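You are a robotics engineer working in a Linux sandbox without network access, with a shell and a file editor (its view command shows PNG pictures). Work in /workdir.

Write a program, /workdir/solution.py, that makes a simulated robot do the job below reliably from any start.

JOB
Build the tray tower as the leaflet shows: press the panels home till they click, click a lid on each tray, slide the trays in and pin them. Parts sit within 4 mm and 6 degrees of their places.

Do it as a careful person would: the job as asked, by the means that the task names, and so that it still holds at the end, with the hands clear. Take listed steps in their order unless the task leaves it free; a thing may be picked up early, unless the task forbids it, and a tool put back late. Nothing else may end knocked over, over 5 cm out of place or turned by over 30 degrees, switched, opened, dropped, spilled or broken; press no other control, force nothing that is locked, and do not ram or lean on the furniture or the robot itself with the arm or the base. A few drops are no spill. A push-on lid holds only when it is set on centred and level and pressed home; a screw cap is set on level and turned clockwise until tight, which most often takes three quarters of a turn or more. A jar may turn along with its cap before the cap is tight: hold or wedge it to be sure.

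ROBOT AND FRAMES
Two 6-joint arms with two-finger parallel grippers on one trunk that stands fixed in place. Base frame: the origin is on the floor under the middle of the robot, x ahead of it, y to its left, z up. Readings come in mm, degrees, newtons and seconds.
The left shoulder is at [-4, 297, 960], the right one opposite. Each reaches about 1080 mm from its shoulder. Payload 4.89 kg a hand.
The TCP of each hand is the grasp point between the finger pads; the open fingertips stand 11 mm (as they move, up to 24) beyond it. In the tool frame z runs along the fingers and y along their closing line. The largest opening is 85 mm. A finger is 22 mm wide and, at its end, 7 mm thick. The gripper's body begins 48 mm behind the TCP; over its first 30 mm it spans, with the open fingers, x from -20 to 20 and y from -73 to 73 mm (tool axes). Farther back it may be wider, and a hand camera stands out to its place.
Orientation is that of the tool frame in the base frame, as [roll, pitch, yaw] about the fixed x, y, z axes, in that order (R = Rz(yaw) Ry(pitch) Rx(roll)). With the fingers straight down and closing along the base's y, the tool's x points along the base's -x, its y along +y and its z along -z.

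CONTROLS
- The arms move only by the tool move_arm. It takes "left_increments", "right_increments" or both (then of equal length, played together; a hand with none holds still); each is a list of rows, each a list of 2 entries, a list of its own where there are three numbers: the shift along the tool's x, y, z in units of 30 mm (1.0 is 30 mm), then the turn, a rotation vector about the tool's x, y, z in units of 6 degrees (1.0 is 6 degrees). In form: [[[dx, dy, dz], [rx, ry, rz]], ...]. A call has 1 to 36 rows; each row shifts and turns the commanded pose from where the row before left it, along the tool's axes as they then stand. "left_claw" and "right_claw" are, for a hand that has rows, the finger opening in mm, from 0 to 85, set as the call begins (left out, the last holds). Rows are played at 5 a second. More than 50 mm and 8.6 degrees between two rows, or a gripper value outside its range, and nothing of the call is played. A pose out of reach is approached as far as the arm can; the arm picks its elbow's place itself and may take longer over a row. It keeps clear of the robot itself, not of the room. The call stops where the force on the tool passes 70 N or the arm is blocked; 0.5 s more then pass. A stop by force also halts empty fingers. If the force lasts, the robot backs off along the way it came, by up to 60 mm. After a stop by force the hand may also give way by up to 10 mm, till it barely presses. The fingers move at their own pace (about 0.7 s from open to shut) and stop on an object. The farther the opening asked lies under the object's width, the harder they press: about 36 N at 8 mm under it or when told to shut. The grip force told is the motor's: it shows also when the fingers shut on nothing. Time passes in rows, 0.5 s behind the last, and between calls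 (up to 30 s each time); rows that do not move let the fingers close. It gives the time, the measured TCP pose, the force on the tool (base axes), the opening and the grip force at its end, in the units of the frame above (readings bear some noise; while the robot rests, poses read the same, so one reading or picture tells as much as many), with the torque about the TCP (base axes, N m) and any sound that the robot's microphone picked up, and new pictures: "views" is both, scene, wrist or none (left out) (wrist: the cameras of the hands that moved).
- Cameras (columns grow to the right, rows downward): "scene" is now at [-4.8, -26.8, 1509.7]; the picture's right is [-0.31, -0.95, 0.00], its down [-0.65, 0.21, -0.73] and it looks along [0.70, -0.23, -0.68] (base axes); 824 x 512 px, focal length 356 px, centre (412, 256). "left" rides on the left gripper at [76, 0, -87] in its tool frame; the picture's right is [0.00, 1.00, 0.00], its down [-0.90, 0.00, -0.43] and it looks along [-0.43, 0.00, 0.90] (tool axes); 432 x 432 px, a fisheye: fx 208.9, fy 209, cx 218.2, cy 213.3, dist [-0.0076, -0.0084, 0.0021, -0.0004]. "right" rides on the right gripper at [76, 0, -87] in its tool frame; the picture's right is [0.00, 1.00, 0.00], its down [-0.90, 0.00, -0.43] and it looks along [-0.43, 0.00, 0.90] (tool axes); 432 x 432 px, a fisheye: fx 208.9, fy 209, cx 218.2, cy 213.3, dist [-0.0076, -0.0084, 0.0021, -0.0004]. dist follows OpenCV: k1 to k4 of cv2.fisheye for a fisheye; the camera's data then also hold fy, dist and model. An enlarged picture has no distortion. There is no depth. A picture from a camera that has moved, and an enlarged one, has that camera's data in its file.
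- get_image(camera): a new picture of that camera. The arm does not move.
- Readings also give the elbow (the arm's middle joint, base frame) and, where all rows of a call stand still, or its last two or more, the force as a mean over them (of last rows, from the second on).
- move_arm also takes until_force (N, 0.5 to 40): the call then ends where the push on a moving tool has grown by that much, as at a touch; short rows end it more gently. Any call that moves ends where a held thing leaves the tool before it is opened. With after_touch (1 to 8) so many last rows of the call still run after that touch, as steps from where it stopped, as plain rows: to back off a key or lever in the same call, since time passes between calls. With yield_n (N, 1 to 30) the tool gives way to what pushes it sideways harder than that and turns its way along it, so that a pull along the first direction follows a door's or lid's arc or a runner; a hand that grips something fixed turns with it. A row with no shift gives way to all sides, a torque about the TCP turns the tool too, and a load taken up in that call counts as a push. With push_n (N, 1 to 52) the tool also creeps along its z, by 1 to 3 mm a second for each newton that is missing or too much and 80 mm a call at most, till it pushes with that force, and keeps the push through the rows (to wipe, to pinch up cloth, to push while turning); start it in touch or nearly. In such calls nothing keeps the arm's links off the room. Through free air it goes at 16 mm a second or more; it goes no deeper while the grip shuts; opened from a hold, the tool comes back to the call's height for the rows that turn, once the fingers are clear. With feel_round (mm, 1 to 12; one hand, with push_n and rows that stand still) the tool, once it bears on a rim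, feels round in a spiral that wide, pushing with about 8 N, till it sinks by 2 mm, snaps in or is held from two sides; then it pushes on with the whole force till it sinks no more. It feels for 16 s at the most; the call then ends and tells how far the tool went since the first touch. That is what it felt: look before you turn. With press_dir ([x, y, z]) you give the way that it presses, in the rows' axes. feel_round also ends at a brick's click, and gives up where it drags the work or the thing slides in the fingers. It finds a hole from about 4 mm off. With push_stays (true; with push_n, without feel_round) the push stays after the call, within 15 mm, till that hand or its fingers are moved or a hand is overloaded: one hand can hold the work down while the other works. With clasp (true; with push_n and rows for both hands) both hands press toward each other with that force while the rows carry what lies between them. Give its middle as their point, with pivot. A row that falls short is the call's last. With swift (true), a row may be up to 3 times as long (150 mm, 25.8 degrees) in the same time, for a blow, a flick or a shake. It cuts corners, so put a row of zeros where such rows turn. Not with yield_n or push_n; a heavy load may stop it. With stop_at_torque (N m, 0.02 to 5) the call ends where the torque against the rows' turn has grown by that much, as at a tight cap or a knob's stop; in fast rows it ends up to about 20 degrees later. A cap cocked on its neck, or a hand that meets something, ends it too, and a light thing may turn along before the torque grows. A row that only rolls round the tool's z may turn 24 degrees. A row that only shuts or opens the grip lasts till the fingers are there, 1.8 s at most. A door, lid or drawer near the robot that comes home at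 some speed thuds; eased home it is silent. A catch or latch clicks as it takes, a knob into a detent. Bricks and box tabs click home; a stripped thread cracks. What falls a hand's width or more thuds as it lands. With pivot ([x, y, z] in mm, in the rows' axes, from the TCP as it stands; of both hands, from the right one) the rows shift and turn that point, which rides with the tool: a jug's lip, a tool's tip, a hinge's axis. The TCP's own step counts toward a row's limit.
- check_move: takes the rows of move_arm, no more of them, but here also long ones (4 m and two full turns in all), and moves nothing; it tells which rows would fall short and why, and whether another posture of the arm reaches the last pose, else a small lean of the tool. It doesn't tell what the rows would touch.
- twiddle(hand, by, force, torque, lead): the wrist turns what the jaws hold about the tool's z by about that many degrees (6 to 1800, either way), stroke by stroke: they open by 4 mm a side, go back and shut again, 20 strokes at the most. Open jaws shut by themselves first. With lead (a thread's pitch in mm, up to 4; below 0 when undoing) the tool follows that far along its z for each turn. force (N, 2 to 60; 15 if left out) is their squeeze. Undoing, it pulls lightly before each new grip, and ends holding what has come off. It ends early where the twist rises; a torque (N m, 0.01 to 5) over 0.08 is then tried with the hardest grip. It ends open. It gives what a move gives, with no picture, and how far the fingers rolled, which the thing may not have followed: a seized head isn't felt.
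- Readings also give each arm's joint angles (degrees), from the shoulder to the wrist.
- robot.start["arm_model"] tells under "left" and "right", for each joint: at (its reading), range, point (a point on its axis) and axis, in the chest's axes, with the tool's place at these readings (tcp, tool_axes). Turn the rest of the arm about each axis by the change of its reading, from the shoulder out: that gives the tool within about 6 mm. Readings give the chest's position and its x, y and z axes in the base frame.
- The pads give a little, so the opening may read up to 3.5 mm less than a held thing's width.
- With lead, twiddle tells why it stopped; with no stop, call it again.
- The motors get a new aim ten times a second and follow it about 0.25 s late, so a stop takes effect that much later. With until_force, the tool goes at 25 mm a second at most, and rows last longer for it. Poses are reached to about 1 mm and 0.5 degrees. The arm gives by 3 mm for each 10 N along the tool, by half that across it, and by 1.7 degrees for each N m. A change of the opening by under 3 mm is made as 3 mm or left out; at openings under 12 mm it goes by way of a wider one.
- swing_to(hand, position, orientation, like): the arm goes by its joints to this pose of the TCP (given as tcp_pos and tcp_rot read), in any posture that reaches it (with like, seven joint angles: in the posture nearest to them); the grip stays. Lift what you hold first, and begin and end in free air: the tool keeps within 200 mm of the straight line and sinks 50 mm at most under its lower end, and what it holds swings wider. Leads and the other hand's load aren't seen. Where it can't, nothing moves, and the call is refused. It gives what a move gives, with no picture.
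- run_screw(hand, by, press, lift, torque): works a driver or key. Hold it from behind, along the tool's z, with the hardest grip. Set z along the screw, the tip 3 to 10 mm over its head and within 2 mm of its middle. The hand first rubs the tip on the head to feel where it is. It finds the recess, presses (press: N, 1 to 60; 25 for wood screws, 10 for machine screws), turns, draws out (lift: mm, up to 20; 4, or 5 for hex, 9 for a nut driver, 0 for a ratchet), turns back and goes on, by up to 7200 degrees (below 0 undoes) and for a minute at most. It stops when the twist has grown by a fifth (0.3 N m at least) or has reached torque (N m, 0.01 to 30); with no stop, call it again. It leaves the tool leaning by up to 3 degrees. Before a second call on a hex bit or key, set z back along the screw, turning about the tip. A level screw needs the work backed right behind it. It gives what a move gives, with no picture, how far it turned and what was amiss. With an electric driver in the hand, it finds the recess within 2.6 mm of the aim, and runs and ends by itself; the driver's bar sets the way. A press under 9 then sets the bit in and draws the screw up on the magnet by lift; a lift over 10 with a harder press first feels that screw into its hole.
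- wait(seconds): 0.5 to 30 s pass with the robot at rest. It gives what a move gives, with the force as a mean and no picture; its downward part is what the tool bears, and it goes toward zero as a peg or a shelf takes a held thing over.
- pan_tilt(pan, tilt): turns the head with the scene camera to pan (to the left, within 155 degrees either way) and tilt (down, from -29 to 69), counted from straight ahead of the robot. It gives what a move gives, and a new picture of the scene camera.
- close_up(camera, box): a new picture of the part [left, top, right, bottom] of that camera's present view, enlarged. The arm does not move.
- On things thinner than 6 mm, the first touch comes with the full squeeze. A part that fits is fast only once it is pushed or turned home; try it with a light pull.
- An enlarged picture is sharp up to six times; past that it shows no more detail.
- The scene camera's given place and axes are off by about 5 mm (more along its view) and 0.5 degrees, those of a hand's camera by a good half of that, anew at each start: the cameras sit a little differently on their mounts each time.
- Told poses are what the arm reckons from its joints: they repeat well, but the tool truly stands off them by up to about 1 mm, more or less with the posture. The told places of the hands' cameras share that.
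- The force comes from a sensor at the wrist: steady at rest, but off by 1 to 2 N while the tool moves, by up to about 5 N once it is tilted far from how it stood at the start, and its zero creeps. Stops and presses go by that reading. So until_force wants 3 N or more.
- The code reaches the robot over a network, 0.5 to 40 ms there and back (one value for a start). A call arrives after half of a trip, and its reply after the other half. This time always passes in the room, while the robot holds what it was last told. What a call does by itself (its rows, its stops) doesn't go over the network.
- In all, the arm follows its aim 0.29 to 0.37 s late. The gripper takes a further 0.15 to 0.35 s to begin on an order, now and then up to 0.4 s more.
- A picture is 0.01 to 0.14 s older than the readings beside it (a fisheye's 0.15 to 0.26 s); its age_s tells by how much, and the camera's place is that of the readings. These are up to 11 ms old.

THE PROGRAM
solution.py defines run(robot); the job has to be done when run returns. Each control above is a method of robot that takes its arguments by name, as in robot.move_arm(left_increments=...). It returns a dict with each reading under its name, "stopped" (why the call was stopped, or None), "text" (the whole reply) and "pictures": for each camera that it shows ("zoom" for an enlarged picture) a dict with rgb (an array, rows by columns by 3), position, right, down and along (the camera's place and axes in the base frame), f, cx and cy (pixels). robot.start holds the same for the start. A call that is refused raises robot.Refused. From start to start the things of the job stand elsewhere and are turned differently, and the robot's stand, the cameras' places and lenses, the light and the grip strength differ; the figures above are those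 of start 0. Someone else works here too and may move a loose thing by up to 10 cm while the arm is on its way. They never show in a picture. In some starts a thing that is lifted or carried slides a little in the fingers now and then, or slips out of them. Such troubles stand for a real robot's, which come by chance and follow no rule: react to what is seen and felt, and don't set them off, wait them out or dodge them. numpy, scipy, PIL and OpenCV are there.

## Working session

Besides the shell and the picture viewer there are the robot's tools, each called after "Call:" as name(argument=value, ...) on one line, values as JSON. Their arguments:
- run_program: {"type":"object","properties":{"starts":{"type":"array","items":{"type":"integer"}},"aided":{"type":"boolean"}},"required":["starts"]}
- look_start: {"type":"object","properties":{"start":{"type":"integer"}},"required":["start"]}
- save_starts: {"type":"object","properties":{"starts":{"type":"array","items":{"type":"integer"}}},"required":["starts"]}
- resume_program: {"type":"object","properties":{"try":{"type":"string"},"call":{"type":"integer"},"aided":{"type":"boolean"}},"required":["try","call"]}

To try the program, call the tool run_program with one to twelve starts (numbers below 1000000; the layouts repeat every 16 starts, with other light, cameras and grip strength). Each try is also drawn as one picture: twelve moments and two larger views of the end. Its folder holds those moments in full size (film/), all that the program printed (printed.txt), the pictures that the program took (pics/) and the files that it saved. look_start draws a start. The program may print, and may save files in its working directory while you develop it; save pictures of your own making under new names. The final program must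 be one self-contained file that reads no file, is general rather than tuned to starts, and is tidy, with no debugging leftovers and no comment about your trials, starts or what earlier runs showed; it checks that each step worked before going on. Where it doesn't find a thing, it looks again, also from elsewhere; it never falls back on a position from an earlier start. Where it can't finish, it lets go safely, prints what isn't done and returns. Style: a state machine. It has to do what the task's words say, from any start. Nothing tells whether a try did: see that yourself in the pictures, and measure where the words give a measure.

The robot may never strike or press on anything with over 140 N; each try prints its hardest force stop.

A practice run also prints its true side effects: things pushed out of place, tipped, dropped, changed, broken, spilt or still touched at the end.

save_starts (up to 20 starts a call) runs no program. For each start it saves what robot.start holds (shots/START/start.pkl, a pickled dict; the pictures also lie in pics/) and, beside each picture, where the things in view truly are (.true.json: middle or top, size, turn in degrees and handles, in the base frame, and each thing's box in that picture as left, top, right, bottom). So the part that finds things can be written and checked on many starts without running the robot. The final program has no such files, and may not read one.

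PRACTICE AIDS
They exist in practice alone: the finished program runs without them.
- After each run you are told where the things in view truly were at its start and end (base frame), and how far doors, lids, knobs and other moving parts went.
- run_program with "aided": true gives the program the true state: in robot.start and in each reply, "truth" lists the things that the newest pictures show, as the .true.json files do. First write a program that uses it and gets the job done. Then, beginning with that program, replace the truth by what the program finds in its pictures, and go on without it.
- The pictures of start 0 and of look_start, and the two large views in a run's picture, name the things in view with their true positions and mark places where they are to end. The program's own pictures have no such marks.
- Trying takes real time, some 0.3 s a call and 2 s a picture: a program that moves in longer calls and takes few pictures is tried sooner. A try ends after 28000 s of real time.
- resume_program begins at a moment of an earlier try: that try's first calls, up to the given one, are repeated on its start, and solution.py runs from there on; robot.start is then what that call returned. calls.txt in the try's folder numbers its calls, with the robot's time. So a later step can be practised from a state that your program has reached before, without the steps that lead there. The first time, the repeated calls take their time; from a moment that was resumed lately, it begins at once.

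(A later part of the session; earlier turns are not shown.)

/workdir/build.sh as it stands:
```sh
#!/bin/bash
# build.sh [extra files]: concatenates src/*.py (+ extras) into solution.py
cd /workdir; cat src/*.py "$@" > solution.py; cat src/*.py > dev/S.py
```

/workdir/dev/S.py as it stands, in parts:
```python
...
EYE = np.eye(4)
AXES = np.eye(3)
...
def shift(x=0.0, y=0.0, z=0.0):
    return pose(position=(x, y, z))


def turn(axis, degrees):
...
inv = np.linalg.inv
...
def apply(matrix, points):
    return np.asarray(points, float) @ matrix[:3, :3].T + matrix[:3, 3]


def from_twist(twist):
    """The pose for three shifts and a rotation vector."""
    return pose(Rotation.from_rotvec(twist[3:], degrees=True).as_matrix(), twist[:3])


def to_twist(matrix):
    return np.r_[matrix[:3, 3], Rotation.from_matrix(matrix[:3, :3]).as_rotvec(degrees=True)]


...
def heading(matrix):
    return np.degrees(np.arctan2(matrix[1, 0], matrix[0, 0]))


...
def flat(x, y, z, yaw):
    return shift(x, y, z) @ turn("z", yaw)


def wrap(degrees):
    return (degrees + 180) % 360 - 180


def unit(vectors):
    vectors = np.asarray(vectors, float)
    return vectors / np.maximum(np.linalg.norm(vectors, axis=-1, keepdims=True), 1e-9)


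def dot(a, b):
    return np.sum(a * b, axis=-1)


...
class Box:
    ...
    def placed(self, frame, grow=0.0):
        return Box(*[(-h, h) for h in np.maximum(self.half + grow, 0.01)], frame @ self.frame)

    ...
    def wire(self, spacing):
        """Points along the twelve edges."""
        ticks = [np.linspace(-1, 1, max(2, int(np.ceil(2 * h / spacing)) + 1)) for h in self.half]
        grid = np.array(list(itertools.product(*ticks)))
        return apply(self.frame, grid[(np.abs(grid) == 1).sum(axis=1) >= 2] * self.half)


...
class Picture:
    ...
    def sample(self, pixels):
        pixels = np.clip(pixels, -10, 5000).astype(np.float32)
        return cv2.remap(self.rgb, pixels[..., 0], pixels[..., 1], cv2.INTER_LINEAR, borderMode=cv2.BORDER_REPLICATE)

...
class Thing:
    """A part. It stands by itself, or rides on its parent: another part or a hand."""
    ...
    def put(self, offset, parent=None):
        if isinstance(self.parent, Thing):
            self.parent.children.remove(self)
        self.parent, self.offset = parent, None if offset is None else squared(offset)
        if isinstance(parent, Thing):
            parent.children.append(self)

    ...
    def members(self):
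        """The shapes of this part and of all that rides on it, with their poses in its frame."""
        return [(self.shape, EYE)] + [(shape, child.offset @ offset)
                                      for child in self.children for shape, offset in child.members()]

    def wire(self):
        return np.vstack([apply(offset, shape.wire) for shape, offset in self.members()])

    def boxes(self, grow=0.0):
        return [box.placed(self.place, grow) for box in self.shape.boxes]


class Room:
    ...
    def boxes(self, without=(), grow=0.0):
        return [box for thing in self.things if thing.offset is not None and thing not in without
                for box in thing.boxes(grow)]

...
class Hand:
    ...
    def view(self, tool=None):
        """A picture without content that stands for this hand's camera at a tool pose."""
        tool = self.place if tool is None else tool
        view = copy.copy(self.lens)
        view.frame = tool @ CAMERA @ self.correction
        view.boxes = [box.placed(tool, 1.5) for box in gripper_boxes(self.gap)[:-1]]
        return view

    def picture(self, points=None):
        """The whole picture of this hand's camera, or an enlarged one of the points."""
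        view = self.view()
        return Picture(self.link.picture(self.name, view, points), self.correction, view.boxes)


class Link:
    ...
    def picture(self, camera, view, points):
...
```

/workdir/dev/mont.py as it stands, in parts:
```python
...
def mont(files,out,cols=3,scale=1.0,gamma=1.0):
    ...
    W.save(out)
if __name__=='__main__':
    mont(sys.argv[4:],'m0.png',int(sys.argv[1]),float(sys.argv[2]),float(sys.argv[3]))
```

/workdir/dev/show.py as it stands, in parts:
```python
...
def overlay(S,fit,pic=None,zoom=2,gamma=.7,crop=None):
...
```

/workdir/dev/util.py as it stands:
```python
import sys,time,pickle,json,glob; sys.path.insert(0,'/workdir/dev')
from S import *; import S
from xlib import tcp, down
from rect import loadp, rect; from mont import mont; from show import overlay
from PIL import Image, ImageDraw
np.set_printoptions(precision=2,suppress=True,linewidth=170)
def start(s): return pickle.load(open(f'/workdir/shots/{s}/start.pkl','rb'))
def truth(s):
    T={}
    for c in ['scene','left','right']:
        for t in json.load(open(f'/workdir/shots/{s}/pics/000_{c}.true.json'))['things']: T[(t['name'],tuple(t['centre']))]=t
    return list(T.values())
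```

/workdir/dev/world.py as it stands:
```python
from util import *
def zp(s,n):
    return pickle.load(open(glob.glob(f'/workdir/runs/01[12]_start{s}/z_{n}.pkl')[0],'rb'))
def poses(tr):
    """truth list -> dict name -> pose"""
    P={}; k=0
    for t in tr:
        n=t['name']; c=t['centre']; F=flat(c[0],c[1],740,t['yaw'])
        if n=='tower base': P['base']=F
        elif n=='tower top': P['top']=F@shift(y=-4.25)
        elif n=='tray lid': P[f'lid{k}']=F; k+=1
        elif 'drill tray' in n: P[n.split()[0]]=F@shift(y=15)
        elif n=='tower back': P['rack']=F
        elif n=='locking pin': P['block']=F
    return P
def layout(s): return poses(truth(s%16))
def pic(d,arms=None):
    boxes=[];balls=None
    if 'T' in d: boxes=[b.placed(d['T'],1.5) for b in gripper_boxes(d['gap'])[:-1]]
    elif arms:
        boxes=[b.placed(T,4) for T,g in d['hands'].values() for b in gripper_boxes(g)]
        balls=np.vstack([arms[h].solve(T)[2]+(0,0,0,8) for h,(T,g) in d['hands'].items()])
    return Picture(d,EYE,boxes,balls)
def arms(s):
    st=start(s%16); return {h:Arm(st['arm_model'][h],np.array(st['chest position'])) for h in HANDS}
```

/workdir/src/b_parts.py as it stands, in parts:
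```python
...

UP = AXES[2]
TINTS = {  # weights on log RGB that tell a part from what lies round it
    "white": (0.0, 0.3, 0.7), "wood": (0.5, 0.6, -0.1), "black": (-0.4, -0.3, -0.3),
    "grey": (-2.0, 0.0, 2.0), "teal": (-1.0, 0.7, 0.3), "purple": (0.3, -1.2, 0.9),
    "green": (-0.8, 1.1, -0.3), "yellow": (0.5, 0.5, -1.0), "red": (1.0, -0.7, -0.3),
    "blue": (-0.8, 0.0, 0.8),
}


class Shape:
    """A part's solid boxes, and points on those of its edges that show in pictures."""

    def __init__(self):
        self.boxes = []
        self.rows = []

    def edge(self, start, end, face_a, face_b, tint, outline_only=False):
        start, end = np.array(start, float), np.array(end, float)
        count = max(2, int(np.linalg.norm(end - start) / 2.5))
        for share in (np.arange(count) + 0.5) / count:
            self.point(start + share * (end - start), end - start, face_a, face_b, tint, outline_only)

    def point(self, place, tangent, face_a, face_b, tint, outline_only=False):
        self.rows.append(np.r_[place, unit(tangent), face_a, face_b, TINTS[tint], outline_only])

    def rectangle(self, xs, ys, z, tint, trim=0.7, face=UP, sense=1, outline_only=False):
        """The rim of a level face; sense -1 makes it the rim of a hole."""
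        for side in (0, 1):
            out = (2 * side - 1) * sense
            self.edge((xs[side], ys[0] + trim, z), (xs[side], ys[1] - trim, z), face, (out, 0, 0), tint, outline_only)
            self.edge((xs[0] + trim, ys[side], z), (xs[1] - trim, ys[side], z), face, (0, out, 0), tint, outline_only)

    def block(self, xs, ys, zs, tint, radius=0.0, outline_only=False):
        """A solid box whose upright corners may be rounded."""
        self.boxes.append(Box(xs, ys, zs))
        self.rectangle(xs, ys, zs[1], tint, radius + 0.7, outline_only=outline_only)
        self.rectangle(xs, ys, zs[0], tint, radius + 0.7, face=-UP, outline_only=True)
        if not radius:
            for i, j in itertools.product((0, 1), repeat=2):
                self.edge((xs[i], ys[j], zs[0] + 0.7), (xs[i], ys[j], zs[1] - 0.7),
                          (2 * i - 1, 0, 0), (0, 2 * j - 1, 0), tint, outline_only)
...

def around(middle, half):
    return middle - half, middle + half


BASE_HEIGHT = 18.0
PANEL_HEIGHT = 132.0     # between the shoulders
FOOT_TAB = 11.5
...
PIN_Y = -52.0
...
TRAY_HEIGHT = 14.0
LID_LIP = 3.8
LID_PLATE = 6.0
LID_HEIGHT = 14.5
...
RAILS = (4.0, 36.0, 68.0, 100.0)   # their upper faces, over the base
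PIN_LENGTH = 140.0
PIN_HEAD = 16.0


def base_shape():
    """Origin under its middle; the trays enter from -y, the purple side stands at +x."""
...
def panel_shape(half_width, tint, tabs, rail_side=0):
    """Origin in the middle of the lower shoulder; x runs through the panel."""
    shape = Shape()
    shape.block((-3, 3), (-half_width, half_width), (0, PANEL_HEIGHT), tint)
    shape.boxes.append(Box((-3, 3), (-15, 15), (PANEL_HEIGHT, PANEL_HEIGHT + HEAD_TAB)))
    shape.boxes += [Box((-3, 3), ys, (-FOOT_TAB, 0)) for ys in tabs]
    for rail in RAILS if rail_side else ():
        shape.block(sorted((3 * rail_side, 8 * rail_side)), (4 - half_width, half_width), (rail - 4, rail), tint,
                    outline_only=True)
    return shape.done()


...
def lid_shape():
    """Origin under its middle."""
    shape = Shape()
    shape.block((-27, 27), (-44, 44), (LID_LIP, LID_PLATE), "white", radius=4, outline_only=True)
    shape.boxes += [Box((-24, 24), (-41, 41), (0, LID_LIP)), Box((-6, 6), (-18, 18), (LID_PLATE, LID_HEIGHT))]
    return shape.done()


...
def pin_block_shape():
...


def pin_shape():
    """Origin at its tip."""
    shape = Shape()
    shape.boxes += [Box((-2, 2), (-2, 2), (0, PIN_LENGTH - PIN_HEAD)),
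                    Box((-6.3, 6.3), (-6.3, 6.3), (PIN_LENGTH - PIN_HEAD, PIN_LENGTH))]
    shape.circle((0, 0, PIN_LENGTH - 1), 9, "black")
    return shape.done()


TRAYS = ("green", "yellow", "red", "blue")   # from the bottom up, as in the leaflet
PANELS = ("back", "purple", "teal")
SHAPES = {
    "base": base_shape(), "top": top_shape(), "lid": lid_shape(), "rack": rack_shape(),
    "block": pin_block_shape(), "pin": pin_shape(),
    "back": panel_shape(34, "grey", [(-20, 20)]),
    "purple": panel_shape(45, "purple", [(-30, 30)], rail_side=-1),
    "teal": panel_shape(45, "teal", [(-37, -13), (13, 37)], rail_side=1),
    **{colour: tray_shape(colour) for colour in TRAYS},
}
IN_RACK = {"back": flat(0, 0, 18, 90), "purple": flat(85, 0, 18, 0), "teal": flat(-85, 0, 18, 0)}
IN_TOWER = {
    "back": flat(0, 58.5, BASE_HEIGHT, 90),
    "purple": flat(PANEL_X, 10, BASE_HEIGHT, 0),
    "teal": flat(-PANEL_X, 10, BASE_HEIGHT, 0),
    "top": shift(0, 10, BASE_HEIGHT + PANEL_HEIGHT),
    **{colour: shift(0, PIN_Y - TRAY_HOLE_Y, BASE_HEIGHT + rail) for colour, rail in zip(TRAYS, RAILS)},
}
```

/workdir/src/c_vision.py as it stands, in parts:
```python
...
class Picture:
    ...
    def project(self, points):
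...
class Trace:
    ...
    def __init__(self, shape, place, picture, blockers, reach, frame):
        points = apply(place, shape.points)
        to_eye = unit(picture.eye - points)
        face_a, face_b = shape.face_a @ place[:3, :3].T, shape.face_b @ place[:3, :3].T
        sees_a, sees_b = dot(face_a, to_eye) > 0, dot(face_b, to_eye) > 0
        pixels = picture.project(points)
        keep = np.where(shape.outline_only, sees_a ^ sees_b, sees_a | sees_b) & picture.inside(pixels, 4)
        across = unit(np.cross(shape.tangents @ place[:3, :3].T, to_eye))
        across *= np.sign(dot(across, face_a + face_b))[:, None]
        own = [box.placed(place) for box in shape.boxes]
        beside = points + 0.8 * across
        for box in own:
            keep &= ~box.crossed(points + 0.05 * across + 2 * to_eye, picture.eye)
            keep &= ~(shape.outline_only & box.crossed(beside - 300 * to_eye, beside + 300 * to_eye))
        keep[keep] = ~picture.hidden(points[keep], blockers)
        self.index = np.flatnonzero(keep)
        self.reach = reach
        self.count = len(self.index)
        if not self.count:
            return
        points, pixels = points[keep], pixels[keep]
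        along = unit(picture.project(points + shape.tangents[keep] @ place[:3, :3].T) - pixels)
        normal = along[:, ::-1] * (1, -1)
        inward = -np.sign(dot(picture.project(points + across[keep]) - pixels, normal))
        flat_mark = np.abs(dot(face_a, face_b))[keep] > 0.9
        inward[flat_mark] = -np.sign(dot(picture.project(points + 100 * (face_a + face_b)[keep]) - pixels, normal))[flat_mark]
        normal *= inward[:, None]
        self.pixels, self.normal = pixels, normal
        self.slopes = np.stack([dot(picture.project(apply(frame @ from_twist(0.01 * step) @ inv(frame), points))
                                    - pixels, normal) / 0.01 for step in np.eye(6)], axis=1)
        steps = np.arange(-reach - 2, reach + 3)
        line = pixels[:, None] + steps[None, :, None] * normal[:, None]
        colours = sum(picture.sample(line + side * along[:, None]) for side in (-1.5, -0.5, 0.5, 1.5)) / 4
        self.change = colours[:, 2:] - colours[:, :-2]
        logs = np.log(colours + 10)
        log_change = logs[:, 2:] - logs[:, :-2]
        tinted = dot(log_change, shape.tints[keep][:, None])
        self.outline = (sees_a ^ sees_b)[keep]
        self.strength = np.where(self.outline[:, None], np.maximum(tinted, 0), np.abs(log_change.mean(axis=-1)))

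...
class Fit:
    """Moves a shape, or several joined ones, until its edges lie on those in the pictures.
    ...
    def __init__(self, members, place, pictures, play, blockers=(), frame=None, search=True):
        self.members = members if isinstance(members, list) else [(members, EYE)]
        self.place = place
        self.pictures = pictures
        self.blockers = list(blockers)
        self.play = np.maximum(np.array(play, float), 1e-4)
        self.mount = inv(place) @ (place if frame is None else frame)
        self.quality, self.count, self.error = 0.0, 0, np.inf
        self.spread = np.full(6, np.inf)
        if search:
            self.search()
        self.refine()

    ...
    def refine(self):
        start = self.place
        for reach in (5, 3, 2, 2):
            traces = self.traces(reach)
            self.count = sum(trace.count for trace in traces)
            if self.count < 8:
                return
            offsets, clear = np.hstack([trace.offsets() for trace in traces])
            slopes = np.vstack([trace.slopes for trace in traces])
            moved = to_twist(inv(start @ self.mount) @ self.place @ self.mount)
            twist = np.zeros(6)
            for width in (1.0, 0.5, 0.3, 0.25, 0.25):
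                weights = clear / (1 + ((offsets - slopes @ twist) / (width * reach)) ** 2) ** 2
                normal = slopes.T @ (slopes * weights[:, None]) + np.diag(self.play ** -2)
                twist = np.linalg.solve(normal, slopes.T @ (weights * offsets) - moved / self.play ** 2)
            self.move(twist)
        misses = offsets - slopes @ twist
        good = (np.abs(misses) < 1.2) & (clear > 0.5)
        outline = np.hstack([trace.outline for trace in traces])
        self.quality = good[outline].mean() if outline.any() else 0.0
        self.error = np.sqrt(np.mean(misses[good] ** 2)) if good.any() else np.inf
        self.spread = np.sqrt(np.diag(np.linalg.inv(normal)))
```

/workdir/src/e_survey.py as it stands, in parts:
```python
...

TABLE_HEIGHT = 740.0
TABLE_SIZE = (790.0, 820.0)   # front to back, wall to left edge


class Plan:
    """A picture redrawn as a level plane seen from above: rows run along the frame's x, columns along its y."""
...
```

View /workdir/m0.png

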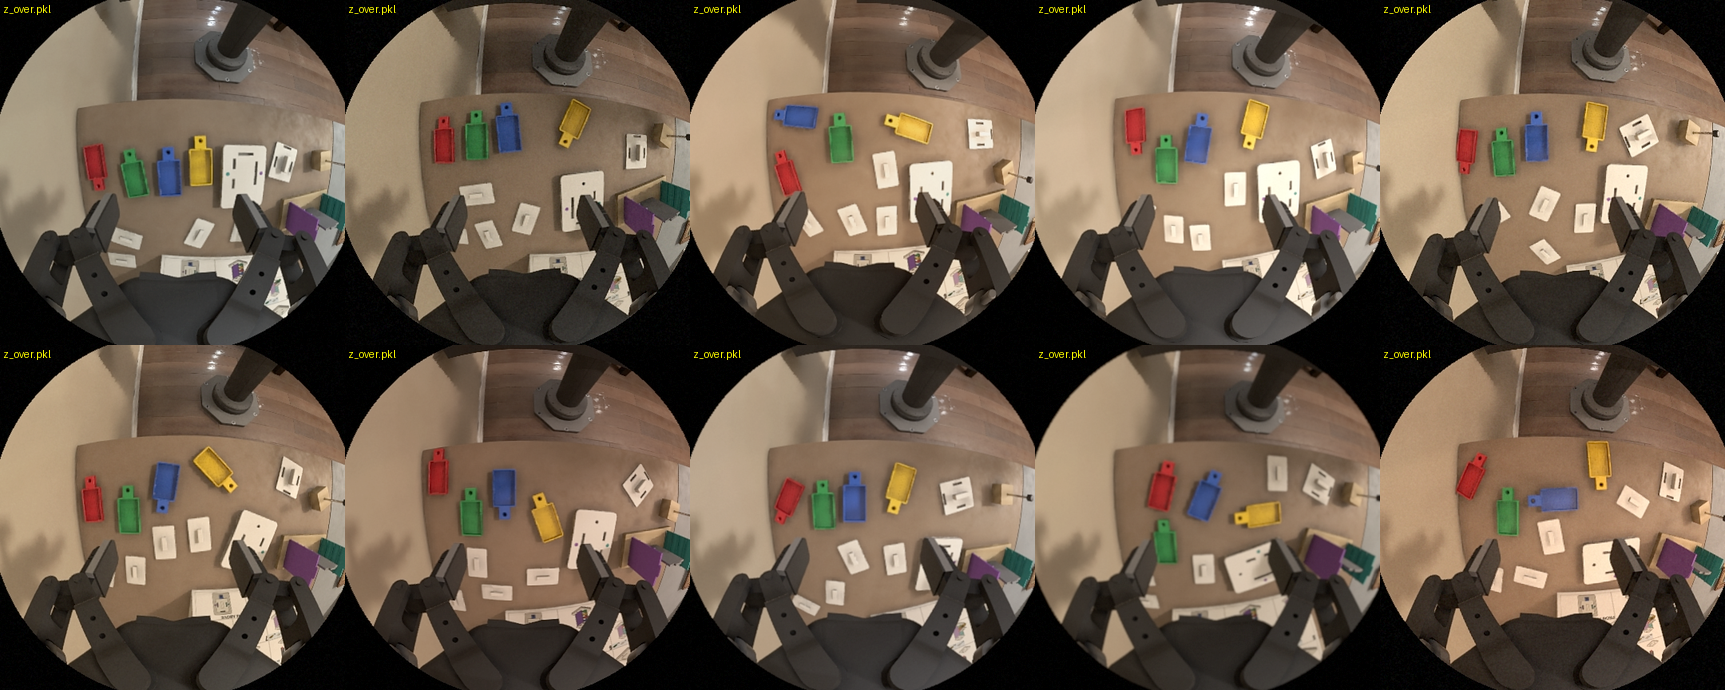

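```bash
cd /workdir && python3 - <<'E'
import re
p='src/b_parts.py'; s=open(p).read()
a=s.index('UP = AXES[2]'); b=s.index('def around(')
s=s[:a]+'''UP = AXES[2]
TINTS = {  # weights on log RGB that tell a part from what lies round it; the stronger of them counts
    "white": [(0.0, 0.3, 0.7)], "wood": [(0.5, 0.6, -0.1)], "black": [(-0.4, -0.3, -0.3)],
    "grey": [(-2.0, 0.0, 2.0), (-0.2, -0.2, -0.2)], "steel": [(0.0, 0.3, 0.7), (-0.4, -0.3, -0.3)],
    "teal": [(-1.0, 0.7, 0.3)], "purple": [(0.3, -1.2, 0.9)], "green": [(-0.8, 1.1, -0.3)],
    "yellow": [(0.5, 0.5, -1.0)], "red": [(1.0, -0.7, -0.3)], "blue": [(-0.8, 0.0, 0.8)],
    "brown": [(2.0, 0.0, -2.0), (-0.4, -0.3, -0.3)],
}


class Shape:
    """A part's solid boxes, and points on those of its edges that show in pictures."""

    def __init__(self):
        self.boxes = []
        self.coloured = []
        self.rows = []

    def solid(self, box, tint=None):
        self.boxes.append(box)
        if tint:
            self.coloured.append((box, tint))

    def point(self, place, tangent, face_a, face_b, tint, outline_only=False, bulge=0.0):
        self.rows.append(np.r_[place, unit(tangent), face_a, face_b, TINTS[tint][0], TINTS[tint][-1],
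                               outline_only, bulge])

    def edge(self, start, end, face_a, face_b, tint, outline_only=False, bulge=0.0, spacing=2.5):
        start, end = np.array(start, float), np.array(end, float)
        count = max(2, int(np.linalg.norm(end - start) / spacing))
        for share in (np.arange(count) + 0.5) / count:
            self.point(start + share * (end - start), end - start, face_a, face_b, tint, outline_only, bulge)

    def rectangle(self, xs, ys, z, tint, trim=0.7, face=UP, sense=1, **options):
        """The rim of a level face; sense -1 makes it the rim of a hole."""
        for side in (0, 1):
            out = (2 * side - 1) * sense
            self.edge((xs[side], ys[0] + trim, z), (xs[side], ys[1] - trim, z), face, (out, 0, 0), tint, **options)
            self.edge((xs[0] + trim, ys[side], z), (xs[1] - trim, ys[side], z), face, (0, out, 0), tint, **options)

    def block(self, xs, ys, zs, tint, radius=0.0, outline_only=False):
        """A solid box whose upright corners may be rounded."""
        self.solid(Box(xs, ys, zs), tint)
        self.rectangle(xs, ys, zs[1], tint, radius + 0.7, outline_only=outline_only)
        self.rectangle(xs, ys, zs[0], tint, radius + 0.7, face=-UP, outline_only=True)
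        if not radius:
            for i, j in itertools.product((0, 1), repeat=2):
                self.edge((xs[i], ys[j], zs[0] + 0.7), (xs[i], ys[j], zs[1] - 0.7),
                          (2 * i - 1, 0, 0), (0, 2 * j - 1, 0), tint, outline_only)

    def circle(self, centre, radius, tint, face=UP, sense=1, painted=False, count=16, **options):
        for angle in np.linspace(0, 2 * np.pi, count, endpoint=False):
            out = np.array([np.cos(angle), np.sin(angle), 0])
            side = 0.01 * out - face if painted else sense * out
            self.point(np.array(centre) + radius * out, np.cross(UP, out), face, side, tint, **options)

    def rod(self, radius, zs, tint, spacing):
        """An upright cylinder. Its outline lies wherever its side turns away from the camera."""
        self.solid(Box(around(0, 0.7 * radius), around(0, 0.7 * radius), zs), tint)
        for bulge in (radius, -radius):
            self.edge((0, 0, zs[0] + 2), (0, 0, zs[1] - 2), UP, UP, tint, bulge=bulge, spacing=spacing)

    def done(self):
        table = np.array(self.rows)
        self.points, self.tangents, self.face_a, self.face_b = np.split(table[:, :12], 4, axis=1)
        self.tints = table[:, 12:18].reshape(-1, 2, 3)
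        self.outline_only, self.bulge = table[:, 18] > 0, table[:, 19]
        self.wire = np.vstack([box.wire(max(12, box.half.max() / 10)) for box in self.boxes])
        return self


'''+s[b:]
s=s.replace("shape.boxes.append(Box(","shape.solid(Box(")
s=s.replace('''    shape.boxes += [Box((-3, 3), ys, (-FOOT_TAB, 0)) for ys in tabs]
''','''    for ys in tabs:
        shape.solid(Box((-3, 3), ys, (-FOOT_TAB, 0)))
''')
s=s.replace('''    shape.boxes += [Box((-24, 24), (-41, 41), (0, LID_LIP)), Box((-6, 6), (-18, 18), (LID_PLATE, LID_HEIGHT))]
''','''    shape.solid(Box((-24, 24), (-41, 41), (0, LID_LIP)))
    shape.solid(Box((-6, 6), (-18, 18), (LID_PLATE, LID_HEIGHT)))
''')
a=s.index('def pin_shape'); b=s.index('TRAYS = (')
s=s[:a]+'''def pin_shape():
    """Origin at its tip."""
    shape = Shape()
    shape.rod(3, (0, PIN_LENGTH - PIN_HEAD), "steel", spacing=5)
    shape.rod(9, (PIN_LENGTH - PIN_HEAD, PIN_LENGTH), "black", spacing=1.5)
    shape.circle((0, 0, 0.5), 2.5, "steel", face=-UP, count=32, outline_only=True)
    shape.circle((0, 0, PIN_LENGTH - PIN_HEAD), 9, "black", face=-UP, count=24, outline_only=True)
    shape.circle((0, 0, PIN_LENGTH - 1), 8.5, "black", count=24, outline_only=True)
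    return shape.done()


def leaflet_shape():
    """Origin in the middle of its foot; it leans back toward +x."""
    shape = Shape()
    board = turn("y", -53)
    shape.solid(Box((0, 333), (-214, 214), (-6, 0), board))
    shape.solid(Box((8, 80), (-214, 214), (0, 2)), "white")
    shape.solid(Box((100, 230), (-214, 214), (0, 120)))
    corners = apply(board, [(0, -214, 0), (333, -214, 0), (333, 214, 0), (0, 214, 0)])
    for start, end in zip(corners, np.roll(corners, -1, axis=0)):
        out = unit(np.cross(end - start, board[:3, 2]))
        shape.edge(start, end, board[:3, 2], 0.01 * out - board[:3, 2], "white", spacing=8)
    return shape.done()


def table_shape():
    """Origin on its top, at the front corner by the wall; x runs to the back, y to the left."""
    shape = Shape()
    depth, width = TABLE_SIZE
    shape.solid(Box((0, depth), (0, width), (-25, -1)))
    shape.edge((0, 0, 0), (depth, 0, 0), UP, (0, -0.01, -1), "brown", spacing=8)
    shape.edge((0, width, 0), (depth, width, 0), UP, (0, 0.01, -1), "brown", spacing=8)
    shape.edge((0, 0, 0), (0, width, 0), UP, (-0.01, 0, -1), "white", spacing=8)
    return shape.done()


'''+s[b:]
s=s.replace('"block": pin_block_shape(), "pin": pin_shape(),','"block": pin_block_shape(), "pin": pin_shape(), "leaflet": leaflet_shape(), "table": table_shape(),')
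s=s.replace("PIN_HEAD = 16.0\n","PIN_HEAD = 16.0\nTABLE_HEIGHT = 740.0\nTABLE_SIZE = (790.0, 820.0)   # front to back, wall to left edge\n")
s=s.replace('''IN_RACK = {"back": flat(0, 0, 18, 90), "purple": flat(85, 0, 18, 0), "teal": flat(-85, 0, 18, 0)}''','''IN_HOLDER = {"back": flat(0, 0, 18, 90), "purple": shift(85, 0, 18), "teal": shift(-85, 0, 18), "pin": shift(z=5)}
ON_TRAY = shift(z=TRAY_HEIGHT - LID_LIP)''')
s=s.replace('''    "top": shift(0, 10, BASE_HEIGHT + PANEL_HEIGHT),
''','''    "top": shift(0, 10, BASE_HEIGHT + PANEL_HEIGHT),
    "pin": shift(0, PIN_Y, BASE_HEIGHT + RAILS[-1] + TRAY_HEIGHT + PIN_HEAD - PIN_LENGTH),
''')
open(p,'w').write(s)

p='src/c_vision.py'; s=open(p).read()
s=s.replace('''        face_a, face_b = shape.face_a @ place[:3, :3].T, shape.face_b @ place[:3, :3].T
''','''        tangents, face_a, face_b = (ways @ place[:3, :3].T for ways in (shape.tangents, shape.face_a, shape.face_b))
        across = unit(np.cross(tangents, to_eye))
        bulge = shape.bulge[:, None]
        points = points + bulge * across
        face_a = np.where(bulge != 0, unit(bulge * across + to_eye), face_a)
        face_b = np.where(bulge != 0, unit(bulge * across - to_eye), face_b)
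''')
s=s.replace('''        across = unit(np.cross(shape.tangents @ place[:3, :3].T, to_eye))
        across *=''','''        across *=''')
s=s.replace("points + shape.tangents[keep] @ place[:3, :3].T","points + tangents[keep]")
s=s.replace('''        inward = -np.sign(dot(picture.project(points + across[keep]) - pixels, normal))
        flat_mark = np.abs(dot(face_a, face_b))[keep] > 0.9
        inward[flat_mark] = -np.sign(dot(picture.project(points + 100 * (face_a + face_b)[keep]) - pixels, normal))[flat_mark]
        normal *= inward[:, None]
''','''        normal *= -np.sign(dot(picture.project(points + across[keep]) - pixels, normal))[:, None]
''')
s=s.replace("tinted = dot(log_change, shape.tints[keep][:, None])","tinted = (log_change @ shape.tints[keep].transpose(0, 2, 1)).max(axis=-1)")
s=s.replace("self.quality, self.count, self.error = 0.0, 0, np.inf","self.quality, self.agreement, self.count = 0.0, 0.0, 0")
s=s.replace("        self.error = np.sqrt(np.mean(misses[good] ** 2)) if good.any() else np.inf\n","        self.agreement = good.mean()\n")
open(p,'w').write(s)

p='src/e_survey.py'; s=open(p).read()
s=s.replace('''TABLE_HEIGHT = 740.0
TABLE_SIZE = (790.0, 820.0)   # front to back, wall to left edge
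''','''COLOURS = {  # against the table, as logs: red over green, blue over green, brightness; the play in hue and in brightness
    "white": (-0.13, 0.13, 0.65, 0.14, 0.38), "wood": (-0.03, -0.08, 0.36, 0.08, 0.25),
    "grey": (-0.17, 0.20, -0.15, 0.12, 0.40), "black": (-0.10, 0.11, -1.10, 0.30, 0.55),
    "steel": (-0.13, 0.13, 0.10, 0.14, 0.70), "teal": (-0.88, 0.13, -0.50, 0.35, 0.80),
    "purple": (0.30, 0.80, -0.20, 0.38, 0.80), "green": (-1.03, -0.42, -0.40, 0.38, 0.80),
    "yellow": (0.06, -1.20, 0.00, 0.70, 0.80), "red": (1.18, 0.24, -0.60, 0.60, 0.80),
    "blue": (-0.58, 0.87, -0.30, 0.45, 0.80),
}
''')
s+='''

class Finder:
    """Looks all over the table in one picture: first for a part's colours, then for its edges."""

    STEP = 4.0

    def __init__(self, picture, table, blockers):
        self.picture, self.table, self.blockers = picture, table, blockers
        self.plans = {}
        plan = self.plan(0)
        front = slice(0, len(plan.seen) * 3 // 5)
        bare = plan.logs[front][plan.seen[front]]
        self.ground = np.median(bare, axis=0) if len(bare) else np.zeros(3)

    def plan(self, height):
        if height not in self.plans:
            self.plans[height] = Plan(self.picture, self.table @ shift(z=height), (0, TABLE_SIZE[0]),
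                                      (0, TABLE_SIZE[1]), self.STEP, self.blockers)
        return self.plans[height]

    def likeness(self, colour, height):
        """How much each spot at a height looks like the colour, and whether it is in view."""
        plan = self.plan(height)
        red, green, blue = np.moveaxis(plan.logs - self.ground, -1, 0)
        reddish, bluish, bright, hue_play, bright_play = COLOURS[colour]
        off = (((red - green - reddish) ** 2 + (blue - green - bluish) ** 2) / hue_play ** 2
               + ((red + green + blue) / 3 - bright) ** 2 / bright_play ** 2)
        return np.dstack([plan.seen / (1 + off ** 3), plan.seen]).astype(np.float32)

    def sections(self, members):
        """Level cuts through the coloured boxes, as masks round the origin, by colour and height."""
        cuts = []
        for shape, offset in members:
            for box, colour in shape.coloured:
                corners = box.placed(offset).wire(1000)
                low, high = corners.min(axis=0), corners.max(axis=0)
                if np.prod(high[:2] - low[:2]) > 100 and min(box.half) > 0.9:
                    shares = (0.5,) if high[2] - low[2] < 60 else (0.3, 0.8)
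                    cuts += [(4 * round((low[2] + share * (high[2] - low[2])) / 4), colour, low[:2], high[:2])
                             for share in shares]
        half = int(max(np.linalg.norm(np.maximum(-low, high)) for _, _, low, high in cuts) / self.STEP) + 6
        ticks = self.STEP * np.arange(-half, half + 1)
        masks = {}
        for height, colour, low, high in sorted(cuts, key=lambda cut: cut[0]):
            rows, columns = (np.clip(np.minimum(ticks - low[i], high[i] - ticks) / self.STEP + 0.5, 0, 1) for i in (0, 1))
            mask = np.outer(rows, columns).astype(np.float32)
            for key in masks:
                if key[0] != colour:
                    masks[key] *= 1 - mask
            masks[colour, height] = np.maximum(masks.get((colour, height), 0), mask)
        return masks

    def guesses(self, members, count):
        """The poses at which the colours fit best, each with its score."""
        masks = self.sections(members)
        areas = {key: mask.sum() for key, mask in masks.items()}
        main = max(areas, key=areas.get)
        whole = np.maximum.reduce(list(masks.values()))
        ring = cv2.dilate(whole, np.ones((9, 9))) - cv2.dilate(whole, np.ones((5, 5)))
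        weights = {key: np.sqrt(area) for key, area in areas.items() if area > 3}
        terms = [(self.likeness(*key), masks[key], weight / sum(weights.values())) for key, weight in weights.items()]
        terms.append((self.likeness(*main), ring, -0.7))
        yaws = np.arange(0, 360, 10 if len(whole) < 80 else 5)
        scores = np.zeros((len(yaws),) + self.plan(0).seen.shape, np.float32)
        for score, yaw in zip(scores, yaws):
            warp = cv2.getRotationMatrix2D(((len(whole) - 1) / 2,) * 2, float(yaw), 1)
            for likeness, mask, weight in terms:
                sums = cv2.filter2D(likeness, -1, cv2.warpAffine(mask / mask.sum(), warp, mask.shape),
                                    borderType=cv2.BORDER_CONSTANT)
                score += weight * sums[..., 0] / np.maximum(sums[..., 1], 0.7)
        for _ in range(count):
            index, row, column = np.unravel_index(np.argmax(scores), scores.shape)
            yield scores[index, row, column], self.plan(0).place(row, column, yaws[index])
            scores[np.abs(wrap(yaws - yaws[index])) < 35, max(row - 7, 0):row + 8, max(column - 7, 0):column + 9] = -1

    def find(self, members, count=4):
        """The best fit of the shapes standing anywhere on the table, or None."""
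        best, best_mark = None, 0.0
        for score, place in self.guesses(members, count):
            if score < 0.3:
                break
            fit = Fit(members, place, [self.picture], (12, 12, 0.3, 0.1, 0.1, 9), self.blockers)
            mark = fit.quality + fit.agreement + score
            if fit.quality > 0.55 and fit.count > 30 and mark > best_mark:
                best, best_mark = fit, mark
        return best
'''
open(p,'w').write(s)
E
sed -i 's/IN_RACK/IN_HOLDER/g' dev/*.py; ./build.sh; cat > dev/tfind.py <<'E'
from world import *
def family():
    T={n:Thing(n,SHAPES[n.rstrip('0123')]) for n in ('rack','block',*TRAYS,'leaflet','base','top','lid0','lid1','lid2','lid3',*PANELS,'pin')}
    for n in PANELS: T[n].put(IN_HOLDER[n],T['rack'])
    T['pin'].put(IN_HOLDER['pin'],T['block']); return T
if __name__=='__main__':
  ims=[]
  for s in map(int,sys.argv[2:]):
    try: d=zp(s,sys.argv[1])
    except Exception: continue
    p=pic(d,arms(s)); L=layout(s); T=d['table']; t0=time.time()
    sc=pic(zp(s,'scene'),arms(s)); f=Fit(SHAPES['table'],T,[sc],(15,15,.1,.1,.1,2)); out=f'{s} table {to_twist(inv(T)@f.place)[[0,1,5]]} q{f.quality:.2f}'; T=f.place
    things=family(); bl=[]; errs={}; fits=[]
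    for n,t in things.items():
        if t.parent: continue
        f=Finder(p,T,bl).find(t.members())
        if f is None: errs[n]=None; continue
        t.put(f.place); bl=bl+[b for x in t.family() for b in x.boxes(2)]; fits.append(f)
        if n=='leaflet': errs[n]=(to_twist(inv(T)@f.place)[[0,1,5]],f.quality); continue
        ref=min((v for k,v in L.items() if k[:3]==n[:3] and (n[:3]=='lid' or k==n)),key=lambda v:np.linalg.norm(v[:3,3]-f.place[:3,3]))
        a=wrap(heading(f.place)-heading(ref)); per={'lid':180,'blo':90}.get(n[:3],360); a=(a+per/2)%per-per/2
        errs[n]=(np.r_[(f.place-ref)[:2,3],a],f.quality)
    b=errs['base'][0]*(1,1,0) if errs['base'] else 0
    print(out,f'{time.time()-t0:.1f}s base',b); print('   ',' '.join(f'{n[:4]}:'+('NONE' if e is None else '%.0f,%.0f,%.0f/%.1f'%(*(e[0]-(b if n!='leaflet' else 0)),e[1])) for n,e in errs.items()))
    F=copy.copy(fits[0]); F.members=[(sh,t.place@o) for t in things.values() if t.parent is None and t.offset is not None for sh,o in t.members()]+[(SHAPES['table'],T)]; F.place=EYE; F.blockers=[]
    ims.append(overlay(S,F,zoom=1 if sys.argv[1]=='zoom' else 2))
  mont(ims[:4],'/workdir/m0.png',2)
E
cd dev && python3 tfind.py zoom 16 19 25 28
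```

```text
16 table [ 1.66  6.76 -0.21] q0.84 8.0s base [-17.02  -5.25  -0.  ]
    rack:3,-4,-1/0.8 bloc:5,-1,-1/0.8 gree:-5,1,-1/0.8 yell:-2,0,2/0.7 red:-7,3,1/0.9 blue:-4,1,-1/0.8 leaf:447,415,-6/0.6 base:0,0,-0/1.0 top:3,-0,-1/1.0 lid0:-12,1,-1/1.0 lid1:-15,1,-1/1.0 lid2:-8,-0,-1/1.0 lid3:-5,-2,-0/1.0
19 table [-6.38 13.23 -0.55] q0.74 7.8s base [-5.28  2.17 -0.  ]
    rack:-0,1,-0/0.8 bloc:0,1,-0/0.8 gree:2,-2,0/0.6 yell:2,-1,-0/0.8 red:2,-3,-0/0.6 blue:2,-3,-0/0.7 leaf:NONE base:0,0,-0/0.9 top:1,0,0/0.8 lid0:1,1,-0/1.0 lid1:2,-0,0/1.0 lid2:1,-0,0/1.0 lid3:1,0,1/1.0
25 table [-3.67  7.67 -0.56] q0.90 8.1s base [-16.77  -5.59  -0.  ]
    rack:4,-2,-1/0.6 bloc:7,-1,-0/0.9 gree:2,4,-0/0.8 yell:5,1,-1/0.9 red:3,4,-1/0.9 blue:4,4,0/0.8 leaf:NONE base:0,0,-0/0.8 top:6,-0,0/0.8 lid0:1,4,0/1.0 lid1:-6,5,-1/1.0 lid2:-3,6,0/1.0 lid3:7,3,0/0.8
28 table [-4.37 -1.61 -0.01] q0.70 8.0s base [20.28 12.14  0.  ]
    rack:-3,1,1/0.7 bloc:NONE gree:-1,-4,1/0.9 yell:-1,-3,-0/0.7 red:2,-5,-0/0.8 blue:-1,-3,-0/1.0 leaf:NONE base:0,0,0/1.0 top:-6,-1,1/0.9 lid0:-1,-4,0/1.0 lid1:5,-2,0/1.0 lid2:4,-2,1/1.0 lid3:9,-4,0/1.0
```

View /workdir/m0.png

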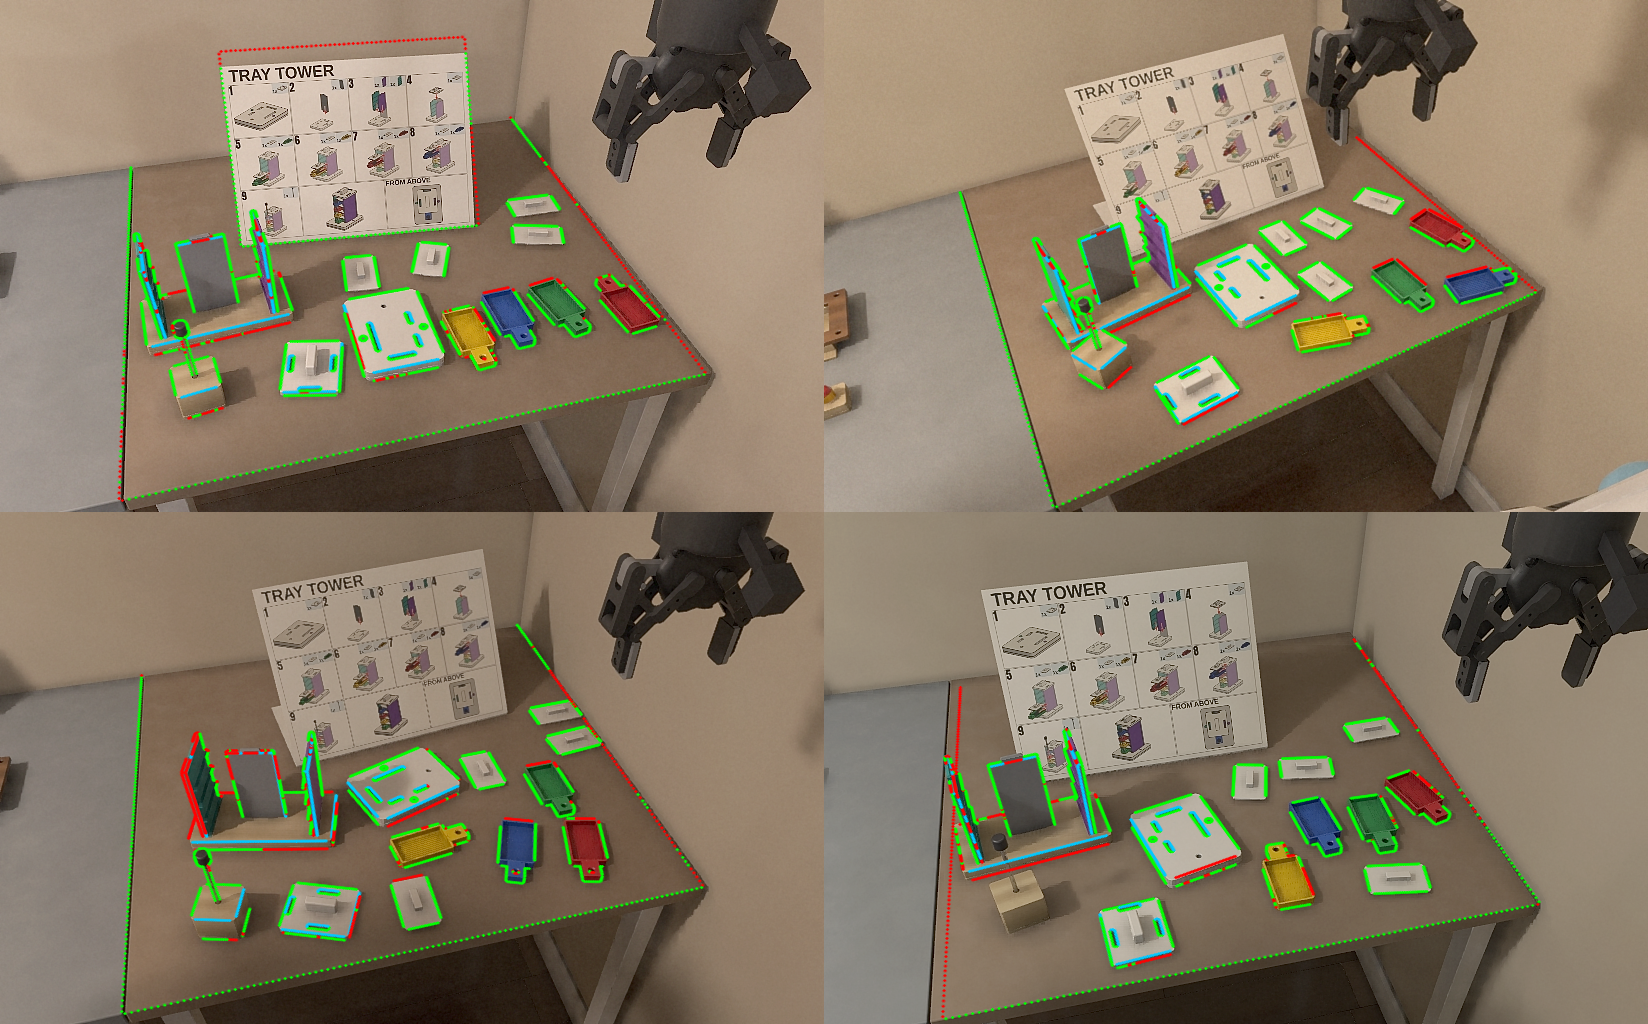

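```bash
cd /workdir && cat > t.py <<'E'
import sys; sys.path.insert(0,'dev')
from tfind import *
def corrected(s):
    d=zp(s,'zoom'); p=pic(d,arms(s)); L=layout(s); things=family()
    A=[];B=[];bl=[]
    for n in (*TRAYS,'base','top'):
        f=Fit(SHAPES[n],L[n],[p],(30,30,8,.1,.1,4))
        if f.quality>.6: A.append(L[n][:3,3]); B.append(p.project(f.place[:3,3]))
    def res(x):
        p.frame=p.told@from_twist(x); return np.r_[(p.project(np.array(A))-B).ravel(),x/[5,5,12,.5,.5,.5]*.5]
    r=least_squares(res,np.zeros(6)); res(r.x)
    mem=[(SHAPES[k.rstrip('0123')],v) for k,v in L.items() if k not in('rack','block')]
    f=Fit(mem,EYE,[p],(5,5,12,.5,.5,.5),frame=p.frame,search=False); p.frame=inv(f.place)@p.frame
    return d,p,L,f
def edges(p,segs):
    out=[]
    for a,b,tint in segs:
        P=a+(b-a)*np.linspace(.03,.97,60)[:,None]; px=p.project(P); t=unit(px[-1]-px[0]); n=np.array([t[1],-t[0]])
        st=np.arange(-24,24.1,.5); c=np.log(p.sample(px[:,None]+st[None,:,None]*n)+10); g=np.abs((c[:,4:]-c[:,:-4])@np.array(tint))
        best=max(((g[np.arange(60),np.clip(np.rint(np.linspace(i,j,60)).astype(int),0,92)].clip(0,.3).mean(),i,j) for i in range(93) for j in range(max(0,i-30),min(93,i+30))))
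        out.append((px[0]+st[best[1]+2]*n,px[-1]+st[best[2]+2]*n))
    return out
for s in (16,18,22,23,26,28,29,30):
    d,p,L,f=corrected(s); T=Fit(SHAPES['table'],d['table'],[p],(25,25,.1,.1,.1,2)).place
    def dist(a,b,pts):
        A,B=p.project(a),p.project(b); t=unit(B-A); return [(q-A)@np.array([t[1],-t[0]]) for q in pts]
    def tsegs(x):
        F=T@flat(x[0],x[1],0,x[2]); c=apply(F,[(0,0,0),(600,0,0),(0,x[3],0),(600,x[3],0)]); return [(c[0],c[1],(1,1,1)),(c[2],c[3],(2,0,-2)),(c[0],c[2],(.3,.3,.3))]
    x0=np.array([0,0,0,820.]); E=edges(p,tsegs(x0)); r=least_squares(lambda x:np.hstack([dist(a,b,e) for (a,b,_),e in zip(tsegs(x),E)]),x0)
    G=next(Finder(p,T,[b.placed(v,2) for k,v in L.items() for b in SHAPES[k.rstrip('0123')].boxes]).guesses([(SHAPES['leaflet'],EYE)],1))[1]
    def lsegs(x):
        F=G@flat(x[0],x[1],0,x[2])@turn('y',-x[5]); w=x[3]/2; c=apply(F,[(0,-w,0),(x[4],-w,0),(x[4],w,0),(0,w,0)]); return [(c[i],c[(i+1)%4],(.3,.3,.4)) for i in range(4)]
    x0=np.array([0,0,0,424.,310,53]); E=edges(p,lsegs(x0)); r2=least_squares(lambda x:np.hstack([dist(a,b,e) for (a,b,_),e in zip(lsegs(x),E)]),x0)
    print(s,'cam',to_twist(inv(p.told)@p.frame),f'{f.quality:.2f}','table',r.x,f'{np.abs(r.fun).max():.1f}','leaf',r2.x,f'{np.abs(r2.fun).max():.1f}',to_twist(inv(T)@G)[[0,1,5]])
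E
python3 t.py
```

```text
16 cam [-0.57  4.16  7.76  0.8  -0.53 -0.7 ] 0.90 table [ -0.03 -12.96  -0.   831.99] 0.6 leaf [  7.05  94.73   2.14 365.85 285.42  53.82] 1.0 [620. 136.  70.]
18 cam [ -2.79   0.51 -12.65   0.28   0.54  -0.31] 0.90 table [ -0.25 -13.52  -0.03 833.63] 0.4 leaf [ -0.96 107.75  -1.67 508.81 289.6   49.16] 4.3 [ 672.  320. -105.]
22 cam [-5.6   3.08 -0.8  -0.04  0.14 -0.6 ] 0.93 table [  0.07 -11.59   0.01 831.56] 0.1 leaf [  7.15 111.03   0.99 412.31 306.79  56.16] 4.6 [616. 240.  75.]
23 cam [ 0.57  3.36 -2.74  0.22 -0.22 -0.83] 0.85 table [ -0.88 -14.11  -0.06 834.33] 0.3 leaf [ 18.27 154.45  -0.95 490.16 316.93  53.78] 8.4 [ 704.  232. -105.]
26 cam [-0.71  2.65  8.41  0.25  0.32  0.44] 0.85 table [ -0.62 -14.68   0.02 834.6 ] 0.4 leaf [ 12.55  21.48   2.7  548.72 306.01  56.18] 4.5 [620. 208.  75.]
28 cam [ 5.56 -2.64 -2.01 -0.72  0.45  0.4 ] 0.87 table [ -0.91 -13.47  -0.01 832.02] 0.6 leaf [ -4.64  45.29   0.09 203.05 294.37  53.31] 4.0 [660. 528.  95.]
29 cam [ 6.2   1.45  2.7   0.5  -0.42  0.37] 0.89 table [ -0.88 -12.48  -0.06 832.69] 0.2 leaf [ 10.22 110.99  -0.05 343.05 291.7   54.78] 2.3 [632. 264.  75.]
30 cam [ 3.04 -2.92 -0.22  0.36  0.05  0.56] 0.90 table [ -0.31 -13.4   -0.04 833.52] 0.5 leaf [  26.24 -139.84    1.13  441.64  294.39   51.3 ] 6.0 [704. 596.  90.]
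```

```bash
cd /workdir && python3 - <<'E'
p='src/b_parts.py'; s=open(p).read()
s=s.replace('''    shape.solid(Box((8, 80), (-214, 214), (0, 2)), "white")
''','''    shape.coloured += [(Box((4, 40), (-210, 210), (0, 2)), "white"), (Box((-30, -4), (-210, 210), (0, 2)), "brown"),
                       (Box((-4, 24), (-290, -226), (0, 2)), "brown")]
''')
s=s.replace("TABLE_SIZE = (790.0, 820.0)","TABLE_SIZE = (790.0, 833.0)")
open(p,'w').write(s)
p='src/e_survey.py'; s=open(p).read()
s=s.replace('''    "blue": (-0.58, 0.87, -0.30, 0.45, 0.80),''','''    "blue": (-0.58, 0.87, -0.30, 0.45, 0.80), "brown": (0.00, 0.00, -0.10, 0.09, 0.35),''')
open(p,'w').write(s)
E
./build.sh; sed -i 's/x0=np.array(\[0,0,0,820.\])/x0=np.array([0,0,0,833.])/; s/to_twist(inv(T)@G)\[\[0,1,5\]\])/to_twist(inv(T)@G)[[0,1,5]],T[:2,3])/; s/424.,310,53/424.,296,54/' t.py; python3 t.py
```

```text
16 cam [-0.57  4.16  7.76  0.8  -0.53 -0.7 ] 0.90 table [ -0.6    0.87  -0.07 831.82] 0.4 leaf [  -1.24 -124.15    1.93  323.07  290.43   52.99] 3.4 [708. 628. -95.] [ 546.33 -643.38]
18 cam [ -2.79   0.51 -12.65   0.28   0.54  -0.31] 0.90 table [  0.36   0.75   0.05 832.5 ] 0.4 leaf [ -0.39 -78.32  -0.57 426.54 295.49  54.95] 6.8 [692. 744. -85.] [ 495.24 -593.68]
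22 cam [-5.6   3.08 -0.8  -0.04  0.14 -0.6 ] 0.93 table [ -0.22   1.29  -0.03 831.81] 0.4 leaf [  2.85 -30.63   1.73 256.25 219.74  51.46] 4.0 [708. 736. -95.] [ 545.88 -692.7 ]
23 cam [ 0.57  3.36 -2.74  0.22 -0.22 -0.83] 0.85 table [  0.22  -0.1    0.03 833.3 ] 0.2 leaf [  -0.09 -110.5     1.64  331.63  276.2    53.32] 3.8 [688. 648. -90.] [ 495.35 -592.79]
26 cam [-0.71  2.65  8.41  0.25  0.32  0.44] 0.85 table [ -0.2   -2.19   0.07 834.93] 1.1 leaf [  3.89 109.43  -1.33 392.82 240.56  55.81] 5.5 [628. 232.  80.] [ 496.4  -592.49]
28 cam [ 5.56 -2.64 -2.01 -0.72  0.45  0.4 ] 0.87 table [ -0.19   0.25   0.08 831.65] 0.5 leaf [  0.95  31.85   0.84 421.14 300.84  60.38] 0.5 [440. 460.  -0.] [ 546.21 -593.45]
29 cam [ 6.2   1.45  2.7   0.5  -0.42  0.37] 0.89 table [  0.04   1.12   0.   831.86] 0.1 leaf [ -5.9  154.58   2.32 371.1  335.71  60.67] 3.1 [632. 288.  75.] [ 496.05 -692.11]
30 cam [ 3.04 -2.92 -0.22  0.36  0.05  0.56] 0.90 table [ -0.54   1.01  -0.07 832.64] 0.6 leaf [  2.31  -5.83   1.19 363.38 308.12  51.98] 2.4 [468. 376.  10.] [ 494.94 -643.03]
```

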